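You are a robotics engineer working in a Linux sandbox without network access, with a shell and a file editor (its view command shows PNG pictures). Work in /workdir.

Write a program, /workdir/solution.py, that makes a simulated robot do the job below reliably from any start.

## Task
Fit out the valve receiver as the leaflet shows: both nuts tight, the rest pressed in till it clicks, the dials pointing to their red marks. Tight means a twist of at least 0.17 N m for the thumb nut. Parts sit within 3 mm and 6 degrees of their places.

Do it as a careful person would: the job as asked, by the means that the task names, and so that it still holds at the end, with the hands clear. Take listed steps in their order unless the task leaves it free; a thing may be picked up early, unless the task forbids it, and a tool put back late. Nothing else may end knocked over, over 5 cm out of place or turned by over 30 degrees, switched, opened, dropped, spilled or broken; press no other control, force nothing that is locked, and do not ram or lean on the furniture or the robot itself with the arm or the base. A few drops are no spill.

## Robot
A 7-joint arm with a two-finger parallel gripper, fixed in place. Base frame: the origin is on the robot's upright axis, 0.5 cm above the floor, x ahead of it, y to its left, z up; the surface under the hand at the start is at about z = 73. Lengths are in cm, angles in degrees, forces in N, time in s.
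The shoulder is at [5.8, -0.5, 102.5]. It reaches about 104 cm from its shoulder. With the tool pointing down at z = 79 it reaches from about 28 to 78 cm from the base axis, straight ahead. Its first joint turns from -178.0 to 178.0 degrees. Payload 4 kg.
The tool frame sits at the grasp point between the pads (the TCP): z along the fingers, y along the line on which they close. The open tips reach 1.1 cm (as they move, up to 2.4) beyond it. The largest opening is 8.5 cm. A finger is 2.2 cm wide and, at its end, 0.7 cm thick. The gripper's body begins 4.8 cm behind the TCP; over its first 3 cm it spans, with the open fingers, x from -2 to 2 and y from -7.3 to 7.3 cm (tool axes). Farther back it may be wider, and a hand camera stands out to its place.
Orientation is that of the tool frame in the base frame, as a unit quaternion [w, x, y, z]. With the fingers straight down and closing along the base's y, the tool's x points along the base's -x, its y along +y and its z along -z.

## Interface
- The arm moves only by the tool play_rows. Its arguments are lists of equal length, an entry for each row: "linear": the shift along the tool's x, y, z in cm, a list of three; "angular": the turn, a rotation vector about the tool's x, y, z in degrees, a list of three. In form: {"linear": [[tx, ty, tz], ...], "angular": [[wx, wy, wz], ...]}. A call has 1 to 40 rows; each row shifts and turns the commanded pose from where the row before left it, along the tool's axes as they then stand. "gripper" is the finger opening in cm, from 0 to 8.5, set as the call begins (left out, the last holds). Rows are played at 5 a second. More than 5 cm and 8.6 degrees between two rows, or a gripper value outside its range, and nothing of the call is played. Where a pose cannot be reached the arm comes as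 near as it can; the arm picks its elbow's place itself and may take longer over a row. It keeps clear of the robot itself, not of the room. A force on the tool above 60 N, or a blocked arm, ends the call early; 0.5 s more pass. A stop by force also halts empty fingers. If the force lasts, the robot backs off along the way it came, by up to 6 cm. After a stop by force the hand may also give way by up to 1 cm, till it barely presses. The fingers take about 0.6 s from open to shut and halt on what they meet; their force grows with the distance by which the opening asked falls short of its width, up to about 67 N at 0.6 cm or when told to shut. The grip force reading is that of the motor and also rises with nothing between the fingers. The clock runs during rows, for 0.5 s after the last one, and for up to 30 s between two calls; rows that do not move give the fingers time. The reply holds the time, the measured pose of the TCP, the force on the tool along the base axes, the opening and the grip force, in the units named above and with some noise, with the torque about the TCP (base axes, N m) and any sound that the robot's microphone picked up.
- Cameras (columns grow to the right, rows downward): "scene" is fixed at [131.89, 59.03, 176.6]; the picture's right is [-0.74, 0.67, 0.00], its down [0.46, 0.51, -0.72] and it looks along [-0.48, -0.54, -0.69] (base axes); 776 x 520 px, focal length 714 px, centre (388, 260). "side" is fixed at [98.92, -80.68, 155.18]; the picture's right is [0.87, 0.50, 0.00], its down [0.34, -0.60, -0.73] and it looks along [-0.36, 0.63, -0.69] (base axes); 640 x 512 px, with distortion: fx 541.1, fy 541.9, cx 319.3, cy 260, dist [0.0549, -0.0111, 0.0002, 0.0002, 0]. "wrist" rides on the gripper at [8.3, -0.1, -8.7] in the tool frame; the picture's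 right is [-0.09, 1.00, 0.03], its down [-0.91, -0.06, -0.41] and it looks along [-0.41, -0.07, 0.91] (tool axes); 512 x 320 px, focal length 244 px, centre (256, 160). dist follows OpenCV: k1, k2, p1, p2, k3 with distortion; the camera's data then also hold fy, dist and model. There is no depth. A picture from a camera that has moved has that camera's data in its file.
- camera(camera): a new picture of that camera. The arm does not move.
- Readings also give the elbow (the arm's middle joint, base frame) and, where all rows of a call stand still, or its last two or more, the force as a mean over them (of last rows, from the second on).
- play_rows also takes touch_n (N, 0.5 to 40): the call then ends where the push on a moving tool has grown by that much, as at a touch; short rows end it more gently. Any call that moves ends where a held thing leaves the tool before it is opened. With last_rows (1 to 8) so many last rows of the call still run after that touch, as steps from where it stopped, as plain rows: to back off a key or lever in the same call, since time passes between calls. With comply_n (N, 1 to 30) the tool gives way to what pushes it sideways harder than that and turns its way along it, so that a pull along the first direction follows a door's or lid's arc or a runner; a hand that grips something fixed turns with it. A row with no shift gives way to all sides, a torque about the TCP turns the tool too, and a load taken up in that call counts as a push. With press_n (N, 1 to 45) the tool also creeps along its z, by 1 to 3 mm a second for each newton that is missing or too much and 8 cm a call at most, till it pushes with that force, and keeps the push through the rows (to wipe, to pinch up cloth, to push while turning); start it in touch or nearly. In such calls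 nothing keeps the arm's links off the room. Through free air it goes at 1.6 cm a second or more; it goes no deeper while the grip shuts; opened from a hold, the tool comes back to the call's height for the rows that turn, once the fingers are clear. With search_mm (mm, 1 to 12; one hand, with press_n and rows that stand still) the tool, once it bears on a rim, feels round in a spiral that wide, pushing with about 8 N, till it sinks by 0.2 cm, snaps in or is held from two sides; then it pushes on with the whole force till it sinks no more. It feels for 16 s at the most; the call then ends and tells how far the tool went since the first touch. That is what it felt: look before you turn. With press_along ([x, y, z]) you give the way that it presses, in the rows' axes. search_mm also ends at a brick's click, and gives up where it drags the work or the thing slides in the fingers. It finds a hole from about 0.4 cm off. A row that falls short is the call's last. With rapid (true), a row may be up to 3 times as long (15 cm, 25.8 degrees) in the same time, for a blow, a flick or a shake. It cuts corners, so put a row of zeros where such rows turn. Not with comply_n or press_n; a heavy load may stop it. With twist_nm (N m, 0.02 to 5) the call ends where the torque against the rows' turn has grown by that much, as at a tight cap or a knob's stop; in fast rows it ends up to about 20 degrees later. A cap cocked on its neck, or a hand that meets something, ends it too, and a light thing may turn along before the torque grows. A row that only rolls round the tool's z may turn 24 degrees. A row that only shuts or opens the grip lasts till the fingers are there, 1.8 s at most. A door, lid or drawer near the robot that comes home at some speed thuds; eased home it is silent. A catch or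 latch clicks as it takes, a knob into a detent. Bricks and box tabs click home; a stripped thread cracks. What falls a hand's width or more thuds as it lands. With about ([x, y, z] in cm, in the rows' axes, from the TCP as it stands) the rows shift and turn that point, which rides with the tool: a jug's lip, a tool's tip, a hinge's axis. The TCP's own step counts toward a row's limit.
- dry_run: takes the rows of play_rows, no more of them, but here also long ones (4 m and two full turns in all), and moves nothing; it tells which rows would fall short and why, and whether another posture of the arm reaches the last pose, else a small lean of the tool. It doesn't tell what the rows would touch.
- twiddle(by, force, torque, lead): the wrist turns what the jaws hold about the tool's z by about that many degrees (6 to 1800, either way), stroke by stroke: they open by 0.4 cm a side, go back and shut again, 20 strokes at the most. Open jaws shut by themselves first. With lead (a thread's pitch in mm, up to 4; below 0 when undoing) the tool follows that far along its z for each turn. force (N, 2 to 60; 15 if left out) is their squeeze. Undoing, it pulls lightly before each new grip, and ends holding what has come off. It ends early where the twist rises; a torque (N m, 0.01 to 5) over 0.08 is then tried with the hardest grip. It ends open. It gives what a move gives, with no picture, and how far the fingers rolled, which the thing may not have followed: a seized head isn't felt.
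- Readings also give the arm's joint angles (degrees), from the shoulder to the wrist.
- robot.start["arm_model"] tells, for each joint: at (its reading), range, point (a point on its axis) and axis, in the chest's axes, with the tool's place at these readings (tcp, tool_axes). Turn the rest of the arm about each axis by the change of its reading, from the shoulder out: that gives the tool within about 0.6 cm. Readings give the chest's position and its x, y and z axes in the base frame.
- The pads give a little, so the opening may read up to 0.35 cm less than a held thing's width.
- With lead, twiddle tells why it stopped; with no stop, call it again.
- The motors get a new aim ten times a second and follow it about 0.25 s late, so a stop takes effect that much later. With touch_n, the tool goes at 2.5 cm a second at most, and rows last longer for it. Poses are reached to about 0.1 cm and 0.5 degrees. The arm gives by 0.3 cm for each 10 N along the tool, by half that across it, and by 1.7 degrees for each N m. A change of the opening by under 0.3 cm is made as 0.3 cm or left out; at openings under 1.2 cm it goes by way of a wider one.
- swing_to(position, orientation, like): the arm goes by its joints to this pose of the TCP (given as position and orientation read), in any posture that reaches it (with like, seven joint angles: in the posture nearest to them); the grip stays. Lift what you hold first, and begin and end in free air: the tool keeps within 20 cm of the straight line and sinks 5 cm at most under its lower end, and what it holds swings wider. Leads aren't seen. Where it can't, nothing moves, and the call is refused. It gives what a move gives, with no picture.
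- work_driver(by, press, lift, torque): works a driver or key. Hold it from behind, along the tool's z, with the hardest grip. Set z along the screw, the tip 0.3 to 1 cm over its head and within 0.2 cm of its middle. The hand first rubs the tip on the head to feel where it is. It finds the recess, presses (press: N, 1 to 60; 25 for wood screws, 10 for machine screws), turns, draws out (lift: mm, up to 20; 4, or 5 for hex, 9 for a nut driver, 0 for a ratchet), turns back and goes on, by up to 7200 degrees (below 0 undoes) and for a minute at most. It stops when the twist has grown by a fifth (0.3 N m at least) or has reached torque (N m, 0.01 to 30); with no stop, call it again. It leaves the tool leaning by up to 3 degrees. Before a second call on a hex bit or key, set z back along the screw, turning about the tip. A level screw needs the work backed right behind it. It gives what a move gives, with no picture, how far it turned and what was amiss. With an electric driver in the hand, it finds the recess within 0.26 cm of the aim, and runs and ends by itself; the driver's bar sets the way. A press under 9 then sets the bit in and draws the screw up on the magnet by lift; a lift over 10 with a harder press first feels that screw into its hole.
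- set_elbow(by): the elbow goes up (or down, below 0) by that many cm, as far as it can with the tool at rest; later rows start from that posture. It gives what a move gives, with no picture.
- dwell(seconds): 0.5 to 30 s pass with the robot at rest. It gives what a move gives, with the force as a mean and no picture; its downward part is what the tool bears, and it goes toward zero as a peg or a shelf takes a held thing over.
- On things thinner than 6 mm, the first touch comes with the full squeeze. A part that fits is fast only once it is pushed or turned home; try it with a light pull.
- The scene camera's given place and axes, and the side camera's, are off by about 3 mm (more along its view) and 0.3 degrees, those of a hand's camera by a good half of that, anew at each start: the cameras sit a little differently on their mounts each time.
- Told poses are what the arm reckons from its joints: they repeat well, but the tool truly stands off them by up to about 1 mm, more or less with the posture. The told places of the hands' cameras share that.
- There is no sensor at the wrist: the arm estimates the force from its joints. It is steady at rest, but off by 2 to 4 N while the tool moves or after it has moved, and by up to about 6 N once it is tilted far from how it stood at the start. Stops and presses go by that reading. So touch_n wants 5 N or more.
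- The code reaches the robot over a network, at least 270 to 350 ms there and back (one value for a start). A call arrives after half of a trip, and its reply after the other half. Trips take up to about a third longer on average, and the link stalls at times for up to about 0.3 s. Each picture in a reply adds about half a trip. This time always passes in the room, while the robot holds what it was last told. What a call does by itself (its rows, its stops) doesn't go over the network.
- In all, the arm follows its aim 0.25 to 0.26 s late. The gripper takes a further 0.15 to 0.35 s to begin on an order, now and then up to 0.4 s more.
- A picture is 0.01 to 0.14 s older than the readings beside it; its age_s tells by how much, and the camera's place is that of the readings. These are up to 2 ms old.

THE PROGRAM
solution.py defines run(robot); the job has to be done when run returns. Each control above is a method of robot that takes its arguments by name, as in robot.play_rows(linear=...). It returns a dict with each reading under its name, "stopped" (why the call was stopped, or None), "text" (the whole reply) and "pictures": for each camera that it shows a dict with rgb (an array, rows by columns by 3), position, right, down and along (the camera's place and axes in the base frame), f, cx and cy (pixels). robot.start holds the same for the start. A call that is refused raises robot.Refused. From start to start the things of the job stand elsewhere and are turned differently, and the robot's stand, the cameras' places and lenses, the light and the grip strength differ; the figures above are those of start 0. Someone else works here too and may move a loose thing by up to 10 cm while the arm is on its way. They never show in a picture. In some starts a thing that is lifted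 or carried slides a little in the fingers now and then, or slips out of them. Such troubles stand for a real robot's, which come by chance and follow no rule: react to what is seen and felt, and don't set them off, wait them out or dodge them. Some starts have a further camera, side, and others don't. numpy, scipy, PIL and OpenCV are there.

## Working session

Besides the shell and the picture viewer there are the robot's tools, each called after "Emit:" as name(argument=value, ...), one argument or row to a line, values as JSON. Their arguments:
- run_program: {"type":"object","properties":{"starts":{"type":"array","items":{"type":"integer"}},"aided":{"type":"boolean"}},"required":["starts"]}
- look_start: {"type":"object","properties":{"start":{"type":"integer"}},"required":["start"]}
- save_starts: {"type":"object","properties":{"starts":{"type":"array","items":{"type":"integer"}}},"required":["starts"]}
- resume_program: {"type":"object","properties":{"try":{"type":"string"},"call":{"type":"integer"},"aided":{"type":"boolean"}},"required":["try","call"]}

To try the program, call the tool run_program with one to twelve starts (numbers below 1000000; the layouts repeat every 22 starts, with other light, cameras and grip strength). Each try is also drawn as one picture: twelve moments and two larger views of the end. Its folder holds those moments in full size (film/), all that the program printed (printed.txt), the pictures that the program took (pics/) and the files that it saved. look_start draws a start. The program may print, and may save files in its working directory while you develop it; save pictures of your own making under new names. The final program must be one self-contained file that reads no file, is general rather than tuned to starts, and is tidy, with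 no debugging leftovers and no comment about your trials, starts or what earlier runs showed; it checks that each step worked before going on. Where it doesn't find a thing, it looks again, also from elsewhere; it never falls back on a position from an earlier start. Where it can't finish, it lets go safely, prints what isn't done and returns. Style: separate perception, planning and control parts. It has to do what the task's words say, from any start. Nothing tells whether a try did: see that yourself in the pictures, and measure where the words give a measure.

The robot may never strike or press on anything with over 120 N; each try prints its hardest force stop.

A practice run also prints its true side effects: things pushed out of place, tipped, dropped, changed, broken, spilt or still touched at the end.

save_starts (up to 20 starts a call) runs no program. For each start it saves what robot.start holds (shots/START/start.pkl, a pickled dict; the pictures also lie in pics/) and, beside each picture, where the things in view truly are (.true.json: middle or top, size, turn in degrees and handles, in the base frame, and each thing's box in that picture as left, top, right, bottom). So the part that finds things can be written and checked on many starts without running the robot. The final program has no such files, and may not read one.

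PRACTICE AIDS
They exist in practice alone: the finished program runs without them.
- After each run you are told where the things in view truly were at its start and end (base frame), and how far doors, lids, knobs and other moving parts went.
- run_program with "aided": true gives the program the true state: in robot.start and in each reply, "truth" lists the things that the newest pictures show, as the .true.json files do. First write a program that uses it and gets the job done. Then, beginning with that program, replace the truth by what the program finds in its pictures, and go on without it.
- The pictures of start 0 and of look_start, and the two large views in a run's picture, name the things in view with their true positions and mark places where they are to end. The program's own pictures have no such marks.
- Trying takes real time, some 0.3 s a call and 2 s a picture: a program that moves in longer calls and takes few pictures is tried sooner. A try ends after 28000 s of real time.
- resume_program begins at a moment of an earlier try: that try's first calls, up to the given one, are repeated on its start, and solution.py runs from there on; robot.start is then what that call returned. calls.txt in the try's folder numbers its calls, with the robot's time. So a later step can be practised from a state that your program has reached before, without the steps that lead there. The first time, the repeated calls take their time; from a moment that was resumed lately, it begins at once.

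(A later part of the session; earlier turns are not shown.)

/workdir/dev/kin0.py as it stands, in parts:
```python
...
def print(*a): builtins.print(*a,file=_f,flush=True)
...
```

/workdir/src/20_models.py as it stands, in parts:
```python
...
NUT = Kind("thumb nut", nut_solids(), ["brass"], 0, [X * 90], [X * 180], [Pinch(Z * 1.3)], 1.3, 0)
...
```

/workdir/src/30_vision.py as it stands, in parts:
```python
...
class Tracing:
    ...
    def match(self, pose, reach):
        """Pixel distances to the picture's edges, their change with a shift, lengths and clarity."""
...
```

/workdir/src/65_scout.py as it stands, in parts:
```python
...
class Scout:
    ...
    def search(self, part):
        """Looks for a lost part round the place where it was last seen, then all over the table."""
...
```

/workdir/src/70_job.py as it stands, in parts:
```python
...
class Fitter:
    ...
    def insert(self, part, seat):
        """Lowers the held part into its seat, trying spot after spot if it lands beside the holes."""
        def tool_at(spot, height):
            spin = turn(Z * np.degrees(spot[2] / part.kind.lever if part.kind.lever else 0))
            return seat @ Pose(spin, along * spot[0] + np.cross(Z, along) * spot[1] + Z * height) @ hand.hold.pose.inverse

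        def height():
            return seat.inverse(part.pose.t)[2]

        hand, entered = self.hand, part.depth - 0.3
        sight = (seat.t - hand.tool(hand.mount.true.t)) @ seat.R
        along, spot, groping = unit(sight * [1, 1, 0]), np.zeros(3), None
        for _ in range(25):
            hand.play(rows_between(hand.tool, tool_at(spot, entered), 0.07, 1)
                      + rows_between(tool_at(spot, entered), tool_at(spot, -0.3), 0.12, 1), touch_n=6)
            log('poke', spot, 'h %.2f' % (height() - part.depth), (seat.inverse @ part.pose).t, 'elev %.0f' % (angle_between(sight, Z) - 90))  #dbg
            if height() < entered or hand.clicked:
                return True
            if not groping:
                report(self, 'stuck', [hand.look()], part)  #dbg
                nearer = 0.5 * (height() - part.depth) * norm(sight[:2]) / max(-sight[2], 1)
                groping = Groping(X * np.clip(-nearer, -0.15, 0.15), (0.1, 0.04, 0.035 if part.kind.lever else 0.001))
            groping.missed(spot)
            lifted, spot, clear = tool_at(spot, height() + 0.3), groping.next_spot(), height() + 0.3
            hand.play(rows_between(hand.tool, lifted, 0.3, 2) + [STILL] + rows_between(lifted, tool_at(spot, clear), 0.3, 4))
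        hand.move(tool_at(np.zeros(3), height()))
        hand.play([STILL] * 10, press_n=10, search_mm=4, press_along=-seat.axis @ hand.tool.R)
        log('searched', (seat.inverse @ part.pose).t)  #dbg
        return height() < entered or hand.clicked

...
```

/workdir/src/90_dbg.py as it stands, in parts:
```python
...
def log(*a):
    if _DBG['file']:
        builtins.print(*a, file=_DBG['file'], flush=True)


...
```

Emit:
run_program(
  starts=[0,1,2,3,4,6,13,14,15,16,29,31],
  aided=true,
)

```text
start 0: the program ran to its end; ended at 4641 s after 2062 calls; force stops 0; side effects: none; picture: runs/010_start0/film.png
truly, at the start (base frame, cm): receiver cabinet middle [72.7, -12.7, 77.3], turned -1.0 degrees; iron transformer middle [42.3, 13.1, 75.6], turned 83.0 degrees; red valve middle [45.2, -52.6, 74.9], turned -170.0 degrees; gold valve middle [73.3, -47.4, 74.6], turned -169.0 degrees; silver valve middle [45.3, -31.8, 75.4], turned 172.0 degrees; green tuning coil middle [56.8, -45.0, 77.6], turned 90.0 degrees; orange tuning coil middle [58.9, -31.3, 74.5], turned 77.0 degrees; plug-in condenser middle [60.0, -48.1, 74.5], turned -62.0 degrees; plug-in condenser middle [46.7, -44.7, 74.5], turned 156.0 degrees; tuning dial middle [63.9, -0.8, 74.9], turned -63.0 degrees; tuning dial middle [64.2, 21.4, 74.9], turned -78.0 degrees; pilot light middle [45.9, -37.2, 74.5], turned 14.0 degrees; thumb nut middle [54.3, -2.2, 74.7], turned 46.0 degrees; thumb nut middle [58.4, 12.4, 74.7], turned 175.0 degrees; loudspeaker horn middle [53.9, 5.8, 77.0], turned 79.0 degrees; purple t-shirt middle [46.3, 34.7, 76.4], its own corners (two of the hem, then the upper outer ends) [[53.8, 35.0, 73.2], [47.1, 34.6, 73.1], [42.5, 44.1,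 73.1], [52.7, 26.6, 73.1]], the middle of its top edge [36.5, 36.8, 73.3], 21% lying open
truly, at the end (base frame, cm): receiver cabinet middle [74.1, -13.6, 77.2], turned -3.0 degrees; iron transformer middle [86.0, -14.2, 80.7], turned 176.0 degrees; red valve middle [69.3, -8.4, 83.7], turned 177.0 degrees; gold valve middle [74.7, -8.7, 83.5], turned -93.0 degrees; silver valve middle [91.3, -60.7, 74.6], turned -94.0 degrees; green tuning coil middle [63.3, -7.0, 83.3], turned -4.0 degrees; orange tuning coil middle [63.0, -11.0, 82.8], turned -4.0 degrees; plug-in condenser middle [71.6, -12.9, 81.2], turned -3.0 degrees; plug-in condenser middle [55.6, 16.1, 74.5], turned 90.0 degrees; tuning dial middle [75.8, -18.0, 80.3], turned -3.0 degrees; tuning dial middle [68.9, -17.6, 80.6], turned -4.0 degrees; pilot light middle [81.1, -18.3, 80.9], turned -168.0 degrees; thumb nut middle [85.8, -19.2, 79.9], turned 135.0 degrees; thumb nut middle [86.4, -9.4, 80.3], turned -68.0 degrees; loudspeaker horn middle [62.3, -17.8, 85.5], turned -3.0 degrees; teal project board middle [56.7, -14.0, 75.5], turned 90.0 degrees
The condenser is not done: it is not fast in its place.
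The silver valve is not done: there is no way to take it.

start 1: the program ran to its end; ended at 9693 s after 4063 calls; force stops 0; side effects: none; picture: runs/010_start1/film.png
truly, at the start (base frame, cm): receiver cabinet middle [60.9, 4.2, 78.5], turned 83.0 degrees; iron transformer middle [54.4, 34.4, 77.0], turned 95.0 degrees; red valve middle [41.7, -30.5, 75.9], turned -132.0 degrees; gold valve middle [66.8, -31.6, 75.9], turned 22.0 degrees; silver valve middle [47.9, -16.3, 76.6], turned -91.0 degrees; green tuning coil middle [54.9, -25.0, 78.7], turned 83.0 degrees; orange tuning coil middle [65.8, -15.5, 75.7], turned 141.0 degrees; plug-in condenser middle [65.4, -23.5, 75.7], turned -55.0 degrees; plug-in condenser middle [57.0, -28.9, 75.7], turned 133.0 degrees; tuning dial middle [68.4, 22.0, 76.1], turned 110.0 degrees; tuning dial middle [69.4, 38.8, 75.8], turned -26.0 degrees; pilot light middle [66.5, -19.6, 75.7], turned 85.0 degrees; thumb nut middle [51.0, 15.7, 75.9], turned -94.0 degrees; thumb nut middle [62.0, 29.5, 75.9], turned 176.0 degrees; loudspeaker horn middle [53.2, 25.4, 78.3], turned 26.0 degrees; receiver leaflet middle [35.8, 6.1, 87.6], turned 83.0 degrees
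truly, at the end (base frame, cm): receiver cabinet middle [58.0, 6.9, 78.5], turned 61.0 degrees; iron transformer middle [63.5, 16.8, 82.3], turned 61.0 degrees; red valve middle [51.4, 4.7, 84.5], turned -119.0 degrees; gold valve middle [53.9, 9.3, 84.6], turned -29.0 degrees; silver valve middle [56.5, 13.7, 84.6], turned 151.0 degrees; green tuning coil middle [47.7, 0.2, 84.0], turned 61.0 degrees; orange tuning coil middle [51.0, -1.7, 83.4], turned -120.0 degrees; plug-in condenser middle [56.2, 4.9, 82.2], turned 61.0 degrees; plug-in condenser middle [58.8, 9.5, 82.2], turned 61.0 degrees; tuning dial middle [59.2, 0.6, 81.6], turned 59.0 degrees; tuning dial middle [62.4, 6.4, 81.6], turned 61.0 degrees; pilot light middle [62.1, 33.0, 75.8], turned -114.0 degrees; thumb nut middle [67.7, 14.4, 81.5], turned 36.0 degrees; thumb nut middle [59.5, 19.1, 81.5], turned 30.0 degrees; loudspeaker horn middle [56.5, -5.2, 86.0], turned 61.0 degrees; receiver leaflet middle [35.0, 6.2, 87.6], turned 82.0 degrees
The pilot light is not done: it is not fast in its place.

start 2: the program ran to its end; ended at 4632 s after 2055 calls; force stops 0; side effects: none; picture: runs/010_start2/film.png
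truly, at the start (base frame, cm): receiver cabinet middle [70.9, -8.2, 77.6], turned -14.0 degrees; iron transformer middle [41.2, 23.9, 75.4], turned 173.0 degrees; red valve middle [53.0, -46.9, 75.0], turned -43.0 degrees; gold valve middle [46.0, -49.3, 75.0], turned -22.0 degrees; silver valve middle [48.9, -27.3, 78.5], turned 90.0 degrees; green tuning coil middle [55.8, -39.2, 78.0], turned 90.0 degrees; orange tuning coil middle [59.9, -28.7, 75.4], turned -174.0 degrees; plug-in condenser middle [60.4, -37.4, 74.9], turned 125.0 degrees; plug-in condenser middle [62.5, 26.7, 74.9], turned 29.0 degrees; tuning dial middle [66.8, 10.9, 75.2], turned -75.0 degrees; tuning dial middle [62.5, 21.8, 75.2], turned 46.0 degrees; pilot light middle [59.1, -44.6, 74.1], turned -46.0 degrees; thumb nut middle [58.9, 8.7, 75.1], turned -81.0 degrees; thumb nut middle [66.5, -35.9, 75.1], turned -92.0 degrees; loudspeaker horn middle [51.0, 6.4, 77.4], turned 1.0 degrees; receiver leaflet middle [33.1, -8.4, 86.7], turned 90.0 degrees
truly, at the end (base frame, cm): receiver cabinet middle [72.0, -7.6, 77.6], turned -22.0 degrees; iron transformer middle [83.1, -12.1, 81.1], turned 158.0 degrees; red valve middle [69.1, -1.1, 84.0], turned 68.0 degrees; gold valve middle [74.1, -3.1, 83.8], turned 158.0 degrees; silver valve middle [79.0, -5.0, 83.6], turned -22.0 degrees; green tuning coil middle [63.9, 2.1, 83.6], turned -21.0 degrees; orange tuning coil middle [62.4, -1.5, 83.1], turned 158.0 degrees; plug-in condenser middle [71.0, -16.4, 75.2], turned -23.0 degrees; plug-in condenser middle [74.9, -8.1, 81.3], turned 158.0 degrees; tuning dial middle [65.8, -9.7, 81.0], turned -22.0 degrees; tuning dial middle [72.2, -12.2, 80.8], turned -22.0 degrees; pilot light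 middle [77.1, -14.2, 81.4], turned 63.0 degrees; thumb nut middle [81.2, -16.5, 80.4], turned -110.0 degrees; thumb nut middle [84.9, -7.4, 80.3], turned -68.0 degrees; loudspeaker horn middle [59.6, -7.8, 85.9], turned -22.0 degrees; teal project board middle [55.6, -8.7, 75.8], turned 90.0 degrees
The condenser is not done: it is nowhere to be seen.

start 3: the program ran to its end; ended at 2848 s after 1246 calls; force stops 0; side effects: none; picture: runs/010_start3/film.png
truly, at the start (base frame, cm): receiver cabinet middle [67.5, -9.5, 77.8], turned 43.0 degrees; iron transformer middle [50.2, 21.6, 76.3], turned -73.0 degrees; red valve middle [54.2, -45.9, 75.4], turned 37.0 degrees; gold valve middle [63.7, -34.3, 75.9], turned -45.0 degrees; silver valve middle [53.9, -28.8, 78.5], turned 96.0 degrees; green tuning coil middle [61.8, -39.7, 78.0], turned 96.0 degrees; orange tuning coil middle [71.2, -25.9, 75.0], turned -113.0 degrees; plug-in condenser middle [72.1, -37.4, 74.9], turned -43.0 degrees; plug-in condenser middle [51.8, -39.8, 74.9], turned 139.0 degrees; tuning dial middle [69.3, 10.8, 75.1], turned -72.0 degrees; tuning dial middle [64.6, 19.3, 75.3], turned 106.0 degrees; pilot light middle [58.8, -41.3, 75.0], turned 33.0 degrees; thumb nut middle [66.0, 25.8, 75.1], turned 57.0 degrees; thumb nut middle [32.4, 14.0, 74.3], turned 79.0 degrees; loudspeaker horn middle [49.8, 11.0, 79.8], turned -174.0 degrees; receiver leaflet middle [35.8, -10.1, 86.7], turned 95.0 degrees
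truly, at the end (base frame, cm): receiver cabinet middle [67.3, -9.5, 77.8], turned 42.0 degrees; iron transformer middle [75.9, -1.7, 81.6], turned -138.0 degrees; red valve middle [60.2, -9.6, 84.0], turned -138.0 degrees; gold valve middle [64.1, -6.0, 84.0], turned 132.0 degrees; silver valve middle [68.0, -2.4, 83.9], turned 42.0 degrees; green tuning coil middle [55.2, -12.8, 83.4], turned -138.0 degrees; orange tuning coil middle [57.8, -15.6, 82.8], turned 44.0 degrees; plug-in condenser middle [65.0, -10.9, 81.6], turned 42.0 degrees; plug-in condenser middle [68.9, -7.3, 81.6], turned 43.0 degrees; tuning dial middle [66.5, -16.0, 80.9], turned 42.0 degrees; tuning dial middle [71.5, -11.5, 80.9], turned 41.0 degrees; pilot light middle [75.3, -8.0, 81.7], turned -141.0 degrees; thumb nut middle [72.6, 1.8, 80.9], turned -40.0 degrees; thumb nut middle [79.1, -5.3, 80.9], turned -138.0 degrees; loudspeaker horn middle [62.1, -20.9, 85.5], turned 42.0 degrees; teal project board middle [58.8, -9.6, 75.9], turned 96.0 degrees

start 4: the program ran to its end; ended at 4779 s after 2486 calls; force stops 0; side effects: none; picture: runs/010_start4/film.png
truly, at the start (base frame, cm): receiver cabinet middle [62.6, 41.1, 78.6], turned -174.0 degrees; iron transformer middle [26.9, 53.7, 77.2], turned 25.0 degrees; red valve middle [61.1, 2.8, 76.3], turned -27.0 degrees; gold valve middle [80.9, 10.3, 76.0], turned -49.0 degrees; silver valve middle [58.0, 16.4, 79.3], turned 129.0 degrees; green tuning coil middle [70.1, 11.8, 78.8], turned -51.0 degrees; orange tuning coil middle [68.3, 22.2, 76.9], turned 23.0 degrees; plug-in condenser middle [72.1, 26.2, 75.8], turned -33.0 degrees; plug-in condenser middle [73.7, 5.4, 75.1], turned 41.0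 degrees; tuning dial middle [47.7, 52.0, 76.2], turned -57.0 degrees; tuning dial middle [34.0, 68.5, 75.5], turned 94.0 degrees; pilot light middle [77.5, 21.7, 75.5], turned 2.0 degrees; thumb nut middle [41.1, 47.4, 76.0], turned 128.0 degrees; thumb nut middle [19.8, 44.3, 75.3], turned 5.0 degrees; loudspeaker horn middle [37.7, 43.0, 78.3], turned 11.0 degrees; receiver leaflet middle [34.1, 20.4, 87.7], turned 129.0 degrees
truly, at the end (base frame, cm): receiver cabinet middle [64.0, 42.3, 78.5], turned 180.0 degrees; iron transformer middle [53.0, 42.5, 82.6], turned 180.0 degrees; red valve middle [69.3, 37.7, 84.4], turned 180.0 degrees; gold valve middle [64.1, 37.8, 84.6], turned 90.0 degrees; silver valve middle [59.0, 37.8, 84.7], turned 90.0 degrees; green tuning coil middle [74.9, 36.7, 83.7], turned 0.0 degrees; orange tuning coil middle [74.9, 40.5, 83.1], turned -1.0 degrees; plug-in condenser middle [61.5, 41.8, 82.2], turned 179.0 degrees; plug-in condenser middle [66.7, 41.8, 82.1], turned 180.0 degrees; tuning dial middle [62.4, 46.5, 81.4], turned 179.0 degrees; tuning dial middle [68.9, 46.4, 81.2], turned 179.0 degrees; pilot light middle [57.4, 46.5, 82.3], turned 151.0 degrees; thumb nut middle [52.9, 47.1, 81.7], turned -74.0 degrees; thumb nut middle [52.9, 37.8, 81.9], turned 28.0 degrees; loudspeaker horn middle [75.4, 47.0, 85.5], turned 180.0 degrees; teal project board middle [51.5, 34.5, 76.8], turned 129.0 degrees

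start 6: the program ran to its end; ended at 5366 s after 2310 calls; force stops 0; side effects: none; picture: runs/010_start6/film.png
truly, at the start (base frame, cm): receiver cabinet middle [45.2, 47.0, 78.2], turned 136.0 degrees; iron transformer middle [20.8, 61.7, 76.8], turned 150.0 degrees; red valve middle [58.1, 31.4, 78.9], turned 36.0 degrees; gold valve middle [60.2, 10.3, 75.6], turned -139.0 degrees; silver valve middle [52.4, 27.0, 78.9], turned -129.0 degrees; green tuning coil middle [65.1, 24.2, 78.4], turned 138.0 degrees; orange tuning coil middle [69.9, 18.9, 74.8], turned -132.0 degrees; plug-in condenser middle [52.9, 22.2, 75.5], turned -10.0 degrees; plug-in condenser middle [73.9, 32.2, 75.3], turned 116.0 degrees; tuning dial middle [34.8, 61.6, 75.8], turned 150.0 degrees; tuning dial middle [16.0, 76.9, 75.1], turned -150.0 degrees; pilot light middle [62.2, 35.4, 76.6], turned 130.0 degrees; thumb nut middle [29.8, 44.6, 75.6], turned 116.0 degrees; thumb nut middle [27.9, 60.5, 75.6], turned -149.0 degrees; loudspeaker horn middle [23.8, 52.9, 80.1], turned -132.0 degrees
truly, at the end (base frame, cm): receiver cabinet middle [44.8, 46.9, 78.2], turned 137.0 degrees; iron transformer middle [36.6, 54.6, 81.9], turned 137.0 degrees; red valve middle [45.4, 40.1, 84.1], turned -133.0 degrees; gold valve middle [41.7, 43.5, 84.1], turned -43.0 degrees; silver valve middle [37.8, 47.1, 84.2], turned 47.0 degrees; green tuning coil middle [48.9, 35.5, 83.6], turned 137.0 degrees; orange tuning coil middle [51.4, 38.2, 83.1], turned 137.0 degrees; plug-in condenser middle [42.5, 48.3, 81.9], turned 137.0 degrees; plug-in condenser middle [46.3, 44.7, 81.9], turned 137.0 degrees; tuning dial middle [46.4, 51.0, 81.2], turned 136.0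 degrees; tuning dial middle [51.1, 46.6, 81.2], turned 135.0 degrees; pilot light middle [42.7, 54.5, 82.0], turned 129.0 degrees; thumb nut middle [39.8, 57.9, 81.2], turned -12.0 degrees; thumb nut middle [33.5, 51.1, 81.2], turned -32.0 degrees; loudspeaker horn middle [56.1, 42.7, 85.6], turned 137.0 degrees; teal project board middle [43.6, 44.0, 76.4], turned 137.0 degrees

start 13: the program ran to its end; ended at 3171 s after 1455 calls; force stops 0; side effects: none; picture: runs/010_start13/film.png
truly, at the start (base frame, cm): receiver cabinet middle [48.9, 47.8, 77.4], turned 39.0 degrees; iron transformer middle [18.2, 55.5, 75.9], turned 126.0 degrees; red valve middle [67.3, 17.2, 78.1], turned 139.0 degrees; gold valve middle [59.1, 19.5, 75.5], turned -165.0 degrees; silver valve middle [72.7, 28.8, 75.5], turned -10.0 degrees; green tuning coil middle [70.7, 23.1, 77.6], turned 139.0 degrees; orange tuning coil middle [72.6, 14.4, 74.2], turned -109.0 degrees; plug-in condenser middle [66.3, 32.4, 74.6], turned -41.0 degrees; plug-in condenser middle [76.3, 33.7, 74.4], turned 139.0 degrees; tuning dial middle [43.1, 64.0, 74.6], turned -162.0 degrees; tuning dial middle [29.8, 66.9, 74.9], turned -46.0 degrees; pilot light middle [78.8, 20.8, 73.8], turned -52.0 degrees; thumb nut middle [36.1, 56.3, 74.8], turned -81.0 degrees; thumb nut middle [23.4, 70.3, 74.0], turned -51.0 degrees; loudspeaker horn middle [27.4, 51.2, 79.4], turned -131.0 degrees; receiver leaflet middle [33.2, 25.5, 86.4], turned 139.0 degrees
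truly, at the end (base frame, cm): receiver cabinet middle [48.6, 47.0, 77.4], turned 42.0 degrees; iron transformer middle [57.2, 54.6, 81.2], turned -138.0 degrees; red valve middle [41.5, 47.0, 83.5], turned -138.0 degrees; gold valve middle [45.4, 50.5, 83.5], turned -48.0 degrees; silver valve middle [49.2, 54.0, 83.5], turned -48.0 degrees; green tuning coil middle [36.5, 43.8, 82.9], turned 42.0 degrees; orange tuning coil middle [39.1, 41.0, 82.4], turned -139.0 degrees; plug-in condenser middle [46.2, 45.6, 81.1], turned 42.0 degrees; plug-in condenser middle [50.2, 49.2, 81.1], turned -138.0 degrees; tuning dial middle [52.6, 45.0, 80.5], turned 42.0 degrees; tuning dial middle [47.7, 40.6, 80.5], turned 41.0 degrees; pilot light middle [56.5, 48.5, 81.2], turned -124.0 degrees; thumb nut middle [53.9, 58.2, 80.5], turned 75.0 degrees; thumb nut middle [60.2, 51.1, 80.5], turned -145.0 degrees; loudspeaker horn middle [43.3, 35.8, 85.0], turned 42.0 degrees; receiver leaflet middle [33.2, 25.5, 86.4], turned 139.0 degrees

start 14: the program ran to its end; ended at 2669 s after 1105 calls; force stops 0; side effects: none; picture: runs/010_start14/film.png
truly, at the start (base frame, cm): receiver cabinet middle [52.0, 36.8, 78.0], turned -131.0 degrees; iron transformer middle [75.8, 22.4, 76.5], turned -52.0 degrees; red valve middle [26.6, 67.5, 75.3], turned -53.0 degrees; gold valve middle [38.2, 69.0, 76.1], turned 6.0 degrees; silver valve middle [41.2, 60.9, 76.1], turned -20.0 degrees; green tuning coil middle [31.0, 62.5, 78.2], turned -45.0 degrees; orange tuning coil middle [17.9, 60.5, 74.5], turned -104.0 degrees; plug-in condenser middle [26.0, 53.0, 75.2], turned -37.0 degrees; plug-in condenser middle [28.1, 49.9, 75.2], turned 152.0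 degrees; tuning dial middle [60.8, 24.1, 75.6], turned 108.0 degrees; tuning dial middle [76.5, 9.6, 74.8], turned -106.0 degrees; pilot light middle [24.5, 55.8, 75.2], turned -35.0 degrees; thumb nut middle [64.2, 11.3, 74.9], turned -47.0 degrees; thumb nut middle [71.2, 24.9, 75.4], turned 57.0 degrees; loudspeaker horn middle [71.0, 32.2, 79.9], turned 45.0 degrees; teal project board middle [51.7, 41.9, 76.1], turned -45.0 degrees
truly, at the end (base frame, cm): receiver cabinet middle [52.2, 36.7, 78.0], turned -132.0 degrees; iron transformer middle [44.6, 28.4, 81.7], turned -132.0 degrees; red valve middle [59.1, 37.4, 83.9], turned -132.0 degrees; gold valve middle [55.5, 33.5, 83.9], turned -42.0 degrees; silver valve middle [52.0, 29.8, 83.9], turned -132.0 degrees; green tuning coil middle [63.5, 40.8, 83.4], turned -133.0 degrees; orange tuning coil middle [60.8, 43.3, 82.8], turned 48.0 degrees; plug-in condenser middle [54.3, 38.2, 81.6], turned -132.0 degrees; plug-in condenser middle [50.8, 34.4, 81.6], turned -133.0 degrees; tuning dial middle [52.4, 43.0, 81.0], turned -135.0 degrees; tuning dial middle [54.8, 11.3, 74.8], turned -89.0 degrees; pilot light middle [44.7, 34.5, 81.7], turned 95.0 degrees; thumb nut middle [41.2, 31.6, 81.0], turned -113.0 degrees; thumb nut middle [48.1, 25.3, 81.0], turned 131.0 degrees; loudspeaker horn middle [56.3, 48.0, 85.4], turned -132.0 degrees; receiver leaflet middle [67.6, 58.0, 87.1], turned -45.0 degrees
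The dial is not done: there is no way to take it.

start 15: the program ran to its end; ended at 5830 s after 2392 calls; force stops 0; side effects: none; picture: runs/010_start15/film.png
truly, at the start (base frame, cm): receiver cabinet middle [61.1, 28.8, 78.1], turned 21.0 degrees; iron transformer middle [38.0, 47.8, 76.6], turned -44.0 degrees; red valve middle [67.9, -2.3, 76.2], turned -157.0 degrees; gold valve middle [67.8, 4.3, 78.8], turned -51.0 degrees; silver valve middle [63.8, 7.6, 78.8], turned 43.0 degrees; green tuning coil middle [76.0, 4.5, 78.3], turned -53.0 degrees; orange tuning coil middle [71.3, 7.3, 75.4], turned -60.0 degrees; plug-in condenser middle [75.9, 10.1, 75.3], turned -73.0 degrees; plug-in condenser middle [79.8, 22.0, 74.6], turned -22.0 degrees; tuning dial middle [52.4, 45.3, 75.7], turned -176.0 degrees; tuning dial middle [37.3, 61.2, 75.0], turned -165.0 degrees; pilot light middle [83.5, 10.2, 75.4], turned 8.0 degrees; thumb nut middle [50.9, 50.5, 75.5], turned 27.0 degrees; thumb nut middle [46.5, 53.6, 75.5], turned -91.0 degrees; loudspeaker horn middle [39.4, 39.0, 80.0], turned -141.0 degrees; receiver leaflet middle [41.1, 11.9, 87.2], turned 130.0 degrees
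truly, at the end (base frame, cm): receiver cabinet middle [58.7, 30.6, 78.1], turned 3.0 degrees; iron transformer middle [69.8, 31.0, 81.8], turned 3.0 degrees; red valve middle [53.4, 35.0, 84.0], turned -87.0 degrees; gold valve middle [58.4, 35.2, 84.0], turned 3.0 degrees; silver valve middle [63.5, 35.5, 84.0], turned -87.0 degrees; green tuning coil middle [47.7, 35.7, 83.5], turned -177.0 degrees; orange tuning coil middle [47.8, 32.0, 82.9], turned -178.0 degrees; plug-in condenser middle [56.0, 31.0, 81.7], turned -177.0 degrees; plug-in condenser middle [61.2, 31.3, 81.7], turned -177.0 degrees; tuning dial middle [60.5, 26.6, 81.1], turned 3.0 degrees; tuning dial middle [54.0, 26.3, 81.1], turned 0.0 degrees; pilot light middle [65.5, 26.8, 81.8], turned 125.0 degrees; thumb nut middle [70.0, 26.4, 81.1], turned -140.0 degrees; thumb nut middle [69.6, 35.7, 81.1], turned -30.0 degrees; loudspeaker horn middle [74.6, -13.1, 75.7], turned -14.0 degrees
The horn is not done: it is not fast in its place.

start 16: the program ran to its end; ended at 12143 s after 4853 calls; force stops 0; side effects: none; picture: runs/010_start16/film.png
truly, at the start (base frame, cm): receiver cabinet middle [72.1, -13.6, 76.9], turned 163.0 degrees; iron transformer middle [58.3, 15.3, 75.5], turned -99.0 degrees; red valve middle [54.6, -32.7, 75.1], turned 16.0 degrees; gold valve middle [50.2, -37.2, 77.7], turned -99.0 degrees; silver valve middle [51.9, -49.5, 74.5], turned 86.0 degrees; green tuning coil middle [56.3, -42.7, 77.2], turned 86.0 degrees; orange tuning coil middle [61.9, -45.0, 76.6], turned -132.0 degrees; plug-in condenser middle [44.7, -38.9, 73.7], turned -95.0 degrees; plug-in condenser middle [68.0, -31.7, 74.2], turned -73.0 degrees;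 tuning dial middle [68.0, 2.2, 74.6], turned 57.0 degrees; tuning dial middle [67.8, 23.8, 73.9], turned 117.0 degrees; pilot light middle [61.3, -37.8, 74.3], turned 150.0 degrees; thumb nut middle [58.4, 2.5, 74.4], turned 130.0 degrees; thumb nut middle [61.1, 8.0, 74.4], turned 1.0 degrees; loudspeaker horn middle [53.3, 7.4, 78.9], turned 176.0 degrees; receiver leaflet middle [35.9, -11.7, 86.1], turned 86.0 degrees
truly, at the end (base frame, cm): receiver cabinet middle [80.9, -13.0, 76.7], turned 168.0 degrees; iron transformer middle [70.3, -10.6, 80.7], turned -12.0 degrees; red valve middle [85.1, -18.6, 82.5], turned 168.0 degrees; gold valve middle [80.0, -17.6, 82.6], turned 168.0 degrees; silver valve middle [75.1, -16.3, 82.8], turned -102.0 degrees; green tuning coil middle [90.4, -20.7, 81.8], turned 167.0 degrees; orange tuning coil middle [91.2, -17.1, 81.2], turned 167.0 degrees; plug-in condenser middle [83.5, -14.1, 80.2], turned 168.0 degrees; plug-in condenser middle [78.4, -13.0, 80.4], turned 167.0 degrees; tuning dial middle [80.3, -8.7, 79.7], turned 167.0 degrees; tuning dial middle [86.6, -10.0, 79.5], turned 166.0 degrees; pilot light middle [75.4, -7.6, 80.6], turned 117.0 degrees; thumb nut middle [69.2, -15.1, 80.0], turned 86.0 degrees; thumb nut middle [71.2, -6.1, 79.9], turned -169.0 degrees; loudspeaker horn middle [57.7, -5.7, 75.4], turned -180.0 degrees; receiver leaflet middle [35.8, -10.9, 86.1], turned 85.0 degrees
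The horn is not done: it is not fast in its place.

start 29: the program ran to its end; ended at 3999 s after 1697 calls; force stops 0; side effects: none; picture: runs/010_start29/film.png
truly, at the start (base frame, cm): receiver cabinet middle [49.6, 18.9, 78.3], turned 39.0 degrees; iron transformer middle [65.9, -10.1, 76.8], turned 90.0 degrees; red valve middle [63.9, 37.1, 76.3], turned -52.0 degrees; gold valve middle [59.5, 40.2, 76.3], turned -6.0 degrees; silver valve middle [85.3, 51.7, 75.6], turned 166.0 degrees; green tuning coil middle [62.2, 51.4, 78.5], turned -89.0 degrees; orange tuning coil middle [49.5, 46.0, 75.2], turned 51.0 degrees; plug-in condenser middle [66.8, 58.0, 74.6], turned 14.0 degrees; plug-in condenser middle [63.8, 45.4, 75.4], turned -153.0 degrees; tuning dial middle [54.8, 1.4, 75.8], turned 138.0 degrees; tuning dial middle [53.6, -6.8, 75.8], turned 66.0 degrees; pilot light middle [48.7, 54.0, 74.7], turned -149.0 degrees; thumb nut middle [71.1, 14.5, 75.6], turned 137.0 degrees; thumb nut middle [76.8, -5.0, 74.8], turned -109.0 degrees; loudspeaker horn middle [63.5, -3.2, 77.9], turned -89.0 degrees
truly, at the end (base frame, cm): receiver cabinet middle [48.6, 18.9, 78.2], turned 38.0 degrees; iron transformer middle [57.5, 26.0, 82.5], turned 38.0 degrees; red valve middle [41.1, 19.5, 84.1], turned -142.0 degrees; gold valve middle [45.3, 22.7, 84.3], turned -142.0 degrees; silver valve middle [49.6, 26.1, 84.5], turned 38.0 degrees; green tuning coil middle [35.9, 16.6, 83.3], turned 38.0 degrees; orange tuning coil middle [38.3, 13.6, 82.8], turned 38.0 degrees; plug-in condenser middle [67.4, 57.9, 74.6], turned -3.0 degrees; plug-in condenser middle [50.2, 21.0, 82.1], turned -142.0 degrees; tuning dial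 middle [47.0, 12.4, 81.3], turned 37.0 degrees; tuning dial middle [52.4, 16.6, 81.5], turned 39.0 degrees; pilot light middle [56.5, 19.8, 82.4], turned -5.0 degrees; thumb nut middle [60.6, 22.1, 81.8], turned -177.0 degrees; thumb nut middle [54.7, 29.8, 81.6], turned 179.0 degrees; loudspeaker horn middle [39.5, 45.5, 75.8], turned -32.0 degrees
The condenser is not done: there is no way to take it.
The horn is not done: it is not fast in its place.

start 31: the program ran to its end; ended at 2777 s after 1230 calls; force stops 0; side effects: none; picture: runs/010_start31/film.png
truly, at the start (base frame, cm): receiver cabinet middle [58.2, 42.6, 77.3], turned 31.0 degrees; iron transformer middle [33.4, 56.0, 75.8], turned -51.0 degrees; red valve middle [94.9, 23.0, 74.6], turned 41.0 degrees; gold valve middle [64.2, 10.5, 78.1], turned 128.0 degrees; silver valve middle [57.3, 10.9, 75.2], turned -139.0 degrees; green tuning coil middle [72.8, 10.6, 77.5], turned 128.0 degrees; orange tuning coil middle [60.6, 5.8, 74.2], turned 95.0 degrees; plug-in condenser middle [68.9, 20.2, 74.4], turned 31.0 degrees; plug-in condenser middle [77.9, 7.1, 74.0], turned 96.0 degrees; tuning dial middle [45.5, 56.2, 74.8], turned -162.0 degrees; tuning dial middle [35.6, 67.5, 74.4], turned -138.0 degrees; pilot light middle [65.2, -4.9, 73.7], turned 38.0 degrees; thumb nut middle [39.3, 53.2, 74.6], turned -151.0 degrees; thumb nut middle [29.7, 61.7, 73.8], turned 165.0 degrees; loudspeaker horn middle [34.9, 47.1, 79.3], turned -142.0 degrees; receiver leaflet middle [36.1, 20.6, 86.2], turned 128.0 degrees
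truly, at the end (base frame, cm): receiver cabinet middle [58.5, 43.0, 77.3], turned 31.0 degrees; iron transformer middle [68.5, 49.1, 81.2], turned 31.0 degrees; red valve middle [51.4, 44.5, 83.5], turned 31.0 degrees; gold valve middle [55.9, 47.2, 83.5], turned 121.0 degrees; silver valve middle [60.6, 50.0, 83.5], turned 121.0 degrees; green tuning coil middle [45.8, 42.2, 83.0], turned 31.0 degrees; orange tuning coil middle [47.8, 38.8, 82.4], turned 31.0 degrees; plug-in condenser middle [60.5, 44.9, 81.1], turned -149.0 degrees; plug-in condenser middle [55.8, 42.1, 81.1], turned 31.0 degrees; tuning dial middle [56.4, 36.8, 80.4], turned 29.0 degrees; tuning dial middle [62.2, 40.3, 80.4], turned 31.0 degrees; pilot light middle [66.7, 43.0, 81.2], turned 61.0 degrees; thumb nut middle [65.9, 53.2, 80.4], turned 54.0 degrees; thumb nut middle [70.9, 44.9, 80.4], turned 110.0 degrees; loudspeaker horn middle [51.0, 32.8, 85.1], turned 31.0 degrees; receiver leaflet middle [36.1, 20.6, 86.2], turned 128.0 degrees
```

```bash
cd /workdir && cat > dev/brief.py <<'E'
import sys,re
# usage: brief.py RUN_START [regex] ; one line per attempt
run,s=sys.argv[1].split('_'); flt=sys.argv[2] if len(sys.argv)>2 else ''
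out=[];pokes=[];nuts=[]
def flush():
    global pokes,nuts
    if pokes:
        h=lambda l:re.search(r' h (\S+)',l)[1]
        out[-1]+=f' P{len(pokes)}'+(f'(h{h(pokes[0])} {pokes[-1][5:pokes[-1].index("]")+1]})' if len(pokes)>1 else '')+';'
    if nuts:
        out[-1]+=f' NUT {len(nuts)}x sum {sum(a for a,b in nuts)} last {nuts[-3:]};'
    pokes=[];nuts=[]
for l in open(f'/workdir/runs/{int(run):03d}_start{s}/log.txt'):
    l=re.sub(r' +',' ',l.rstrip()).replace('[ ','[').replace(' ]',']')
    if l.startswith('poke'): pokes.append(l);continue
    if l.startswith('NUT'): nuts.append((int(l.split()[2]),float(l.split()[4])));continue
    if not l.startswith(' .') and '_stuck' not in l: flush()
    if l.startswith('=='):
        m=re.match(r'== (.*) attempt (\d+) call (\d+) t (\d+)',l); out.append(f'{m[1]}#{m[2]} c{m[3]} t{m[4]}:')
    elif not out:
        if l.startswith('!'):print(l)
        continue
    elif l.startswith(' .'):
        for k in ('REFUSED','WANTED'):
            if k in l and not out[-1].endswith(k+';'): out[-1]+=' '+k+';'
        m=re.search(r"'heard': '([^']*)'",l)
        if m and m[1]!='snap': out[-1]+=' HEARD '+m[1]+';'
    elif l.startswith('plan'): w=l.split();out[-1]+=f' {w[1]} {w[2]}/{float(w[4]):.0f};'
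    elif l.startswith('seating'): w=l.split();out[-1]+=f' S{w[1]}/{float(w[3]):.0f};'
    elif l.startswith('stroke'): w=l.split();out[-1]+=f' stroke {w[1]} {w[2]}/{float(w[4]):.0f};'
    elif l.startswith('laying'): out[-1]+=' L'+l[7:l.index('[')].strip()+';'
    elif l.startswith('hold'):
        if 'SLID' in l: out[-1]+=' SLID;'
    elif l.startswith('cabinet ['):
        v=[float(x) for x in re.findall(r'-?\d+\.\d*',l)]
        if max(map(abs,v[:3]))>0.3 or max(map(abs,v[3:6]))>1.2 or v[6]<.3: out[-1]+=f' CAB({v[0]:.1f} {v[1]:.1f} {v[2]:.1f} {v[5]:.1f} s{v[6]});'
    elif l.startswith(('searched','noclick')): out[-1]+=' '+l[:2]+l[l.index('['):l.index(']')+1]+';'
    elif l.startswith('pressed'): force=l.split()[1]
    elif l.startswith('CLICK'): out[-1]+=f' CLICK{force};';force=''
    elif l.startswith(('TROUBLE','!')): out[-1]+=' '+l[:70]+';'
    elif re.match(r'd\d+_(inspect|search)',l): out[-1]+=' '+l[:4]+'s'*('search' in l)+(' q'+l.split()[2] if ' q ' in l else ' lost')+';'
    elif re.match(r'd\d+_done',l): out[-1]+=' '+l[:4];force=''
flush()
for o in out:
    if re.search(flt,o): print(o)
E
python dev/brief.py 10_3; python dev/brief.py 10_31
```

```text
transformer#1 c84 t131: d003 q0.78; direct 0.7/0; S0.5/3; P1; no[0.05 0.02 0.27]; d009
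transformer#2 c114 t198: d010 q0.83; !in seat [-0.01 0.05 0.26]; no[0. 0. 0.]; d013
transformer#3 c133 t248: d014 q0.83; !in seat [0.01 -0.03 0.19];
thumb nut#1 c139 t259: d015 q0.89; direct 0.3/4; S0.4/6; P1; no[0. -0. 0.47]; d021
thumb nut#2 c168 t337: d022 q0.70; !in seat [0.03 0.01 0.44]; stroke 1.9 150/0; NUT 24x sum 1895 last [(7, 0.18), (8, 0.19), (10, 0.26)]; d023
thumb nut#3 c343 t707: d024 q0.77; !in seat [0.01 0. 0.18]; stroke 2.0 150/0; CAB(-0.1 -0.0 -0.1 0.0 s0.28); NUT 3x sum 33 last [(11, 0.21), (10, 0.16), (12, 0.29)]; d025
thumb nut#1 c381 t768: CAB(0.0 0.1 0.0 0.2 s0.02); !cabinet lost; d027 q0.77; direct 1.9/24; S2.3/24; P1; no[-0.05 -0.05 0.44]; d033
thumb nut#2 c417 t866: d034 q0.70; !in seat [-0.07 -0.02 0.3]; stroke 2.8 135/12; NUT 16x sum 1802 last [(135, -0.09), (57, 0.08), (5, 0.33)]; d035
condenser#1 c536 t1175: d036 q0.73; makeshift 5.0/14; SLID; L0.7;
condenser#2 c559 t1230: d039 q0.75; direct 2.7/45; S2.2/48; P2(h0.09 [-0.15 0. 0.]); CLICK12; d045
condenser#1 c593 t1310: d046 q0.62; makeshift 5.2/0; L0.0;
condenser#2 c616 t1383: d049 q0.74; direct 2.9/48; S2.2/48; P3(h0.05 [-0.23 0. 0.]); CLICK12; d055
dial#1 c654 t1468: d056 q0.95; direct 0.2/2; S0.2/11; P1; CLICK30; d061
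dial#2 c686 t1539: !dial error -0.4;
dial#3 c704 t1576: !dial error 0.5;
dial#1 c712 t1588: d065 q0.95; direct 0.1/0; S0.1/1; P1; CLICK40; d070
dial#2 c745 t1653: !dial error -4.2;
dial#3 c761 t1683: !dial error -2.0;
pilot light#1 c769 t1696: d074 q0.80; makeshift 5.9/28; L0.1; REFUSED;
pilot light#2 c795 t1767: d077 q0.82; direct 2.0/51; S1.2/31; P1; CLICK; d082
orange coil#1 c823 t1832: d083 q1.06; direct 4.4/25; S3.4/66; CAB(0.0 0.0 0.0 0.2 s0.27); P25(h-0.06 [-0.05 0. 0.1]); se[-0.02 0.1 0.03]; CLICK; d089
green coil#1 c904 t2024: CAB(-0.4 -0.2 -0.1 -0.4 s0.29); d090 q0.83; direct 0.3/0; S0.3/0; CAB(0.0 0.3 -0.2 -0.1 s0.49); P1; CLICK12; d095
gold valve#1 c933 t2094: d096 q0.68; direct 2.8/30; S2.6/57; REFUSED; CAB(-0.0 0.0 -0.0 0.0 s0.29); P25(h0.08 [0.08 0. -0.1]); se[-0.18 -0.08 0.52]; CLICK12; d102
red valve#1 c1021 t2296: d103 q0.74; relay 2.9/8; L0.1;
red valve#2 c1051 t2375: d106 q0.77; direct 1.6/51; S0.9/34; P25(h0.04 [0.18 0.1 0.]); se[0.08 0.03 0.21]; CLICK; d112
silver valve#1 c1136 t2586: d113 q0.73; direct 0.6/0; S0.6/1; P25(h-0.26 [-0.15 -0.08 0.]); se[-0.02 -0.04 0.21]; CLICK; d119
horn#1 c1213 t2767: d120 q0.68; direct 1.3/12; S1.3/12; P1; CLICK30; d125
transformer#1 c46 t57: d002 q1.04; relay 1.8/12; L0.0;
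transformer#2 c67 t137: d005 q1.10; direct 0.6/24; S0.5/23; P1; no[0.18 -0.01 -0.05]; d011
transformer#3 c95 t191: d012 q1.08; !in seat [0. -0.03 0.1];
thumb nut#1 c100 t198: d013 q0.77; direct 2.3/26; S2.6/30; P2(h-0.18 [0.12 0. 0.]); no[-0.05 -0.07 0.73]; d020
thumb nut#2 c131 t272: d021 q0.72; !in seat [-0.03 -0.04 0.51]; stroke 4.5 90/24; NUT 32x sum 2146 last [(4, 0.16), (4, 0.11), (4, 0.36)]; d022
thumb nut#1 c351 t738: d023 q0.66; direct 3.1/27; S3.2/23; P1; no[0.08 -0. 0.69]; d029
thumb nut#2 c380 t805: d030 q0.59; !in seat [-0.01 -0.08 0.62]; stroke 4.5 90/23; NUT 30x sum 2135 last [(5, -0.02), (4, 0.27), (4, 0.35)]; d031
condenser#1 c588 t1255: d032 q0.94; relay 5.6/15; L0.1;
condenser#2 c611 t1312: d035 q0.99; direct 2.6/55; S1.6/36; P3(h0.12 [-0.25 0. 0.]); CLICK40; d041
condenser#1 c652 t1400: d042 q0.71; makeshift 5.2/0; L0.2;
condenser#2 c675 t1475: d045 q0.84; direct 2.6/55; S1.7/37; REFUSED; P3(h0.06 [-0.23 0. 0.]); CLICK40; d051
dial#1 c717 t1569: d052 q1.15; direct 0.1/0; S0.1/2; P1; CLICK40; d057
dial#2 c750 t1644: !dial error -0.3;
dial#3 c768 t1675: !dial error -2.8;
dial#1 c776 t1687: d061 q1.17; direct 0.5/15; S0.4/25; P1; CLICK40; d066
dial#2 c809 t1764: !dial error -1.5;
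pilot light#1 c817 t1778: d068 q0.82; direct 2.6/42; S2.1/46; P1; CLICK; d073
orange coil#1 c847 t1843: d074 q0.75; makeshift 6.2/14; L0.4;
orange coil#2 c870 t1921: d077 q1.05; direct 2.8/55; S1.7/37; P3(h0.15 [-0.25 0. 0.]); CLICK45; d083
green coil#1 c910 t2005: d084 q1.01; direct 0.1/0; S0.1/1; P1; CLICK40; d089
gold valve#1 c944 t2081: d090 q0.54; direct 0.6/0; S0.6/0; P3(h-0.09 [-0.1 0. 0.]); CLICK12; d096
red valve#1 c976 t2143: d097 q0.78; relay 5.2/45; L0.3;
red valve#2 c1003 t2210: d100 q0.86; direct 1.3/50; S0.7/34; P25(h0.07 [0.43 0. 0.]); se[0.01 -0.05 0.17]; CLICK; d106
silver valve#1 c1087 t2410: d107 q0.84; relay 4.5/14; L0.0;
silver valve#2 c1114 t2484: d110 q0.85; direct 2.1/61; S1.2/24; P25(h0.06 [0.43 0. 0.]); se[-0.07 -0.18 0.16]; CLICK; d116
horn#1 c1201 t2696: d117 q0.71; direct 1.5/0; S1.5/1; P1; CLICK; d122
```

```bash
cd /workdir
for s in 0 1 2 3 4 6 13 14 15 16 29 31; do grep '^==' runs/010_start$s/log.txt | tail -1; done; grep '^==' runs/010_start16/log.txt | awk 'NR%8==0'; nproc; uptime
```

```text
== horn attempt 2 call 2031 t 4560 cpu 236 wall 6807
== horn attempt 2 call 4024 t 9611 cpu 206 wall 17868
== horn attempt 1 call 2020 t 4540 cpu 141 wall 7539
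== horn attempt 1 call 1213 t 2767 cpu 127 wall 4786
== horn attempt 6 call 2448 t 4692 cpu 154 wall 8800
== horn attempt 1 call 2274 t 5291 cpu 160 wall 10800
== horn attempt 1 call 1423 t 3099 cpu 93 wall 6164
== horn attempt 1 call 1060 t 2561 cpu 211 wall 4312
== horn attempt 15 call 2366 t 5755 cpu 270 wall 11149
== horn attempt 15 call 4831 t 12081 cpu 317 wall 24543
== horn attempt 15 call 1674 t 3933 cpu 240 wall 6336
== horn attempt 1 call 1201 t 2696 cpu 100 wall 4722
== thumb nut attempt 3 call 509 t 1095 cpu 33 wall 2237
== dial attempt 2 call 734 t 1571 cpu 50 wall 2897
== gold valve attempt 3 call 1406 t 3311 cpu 90 wall 6535
== gold valve attempt 8 call 3020 t 7458 cpu 159 wall 15482
== horn attempt 3 call 4510 t 11328 cpu 231 wall 23753
== horn attempt 11 call 4731 t 11837 cpu 286 wall 24299
2
 23:42:15 up 11:19,  0 users,  load average: 0.05, 0.07, 0.02
```

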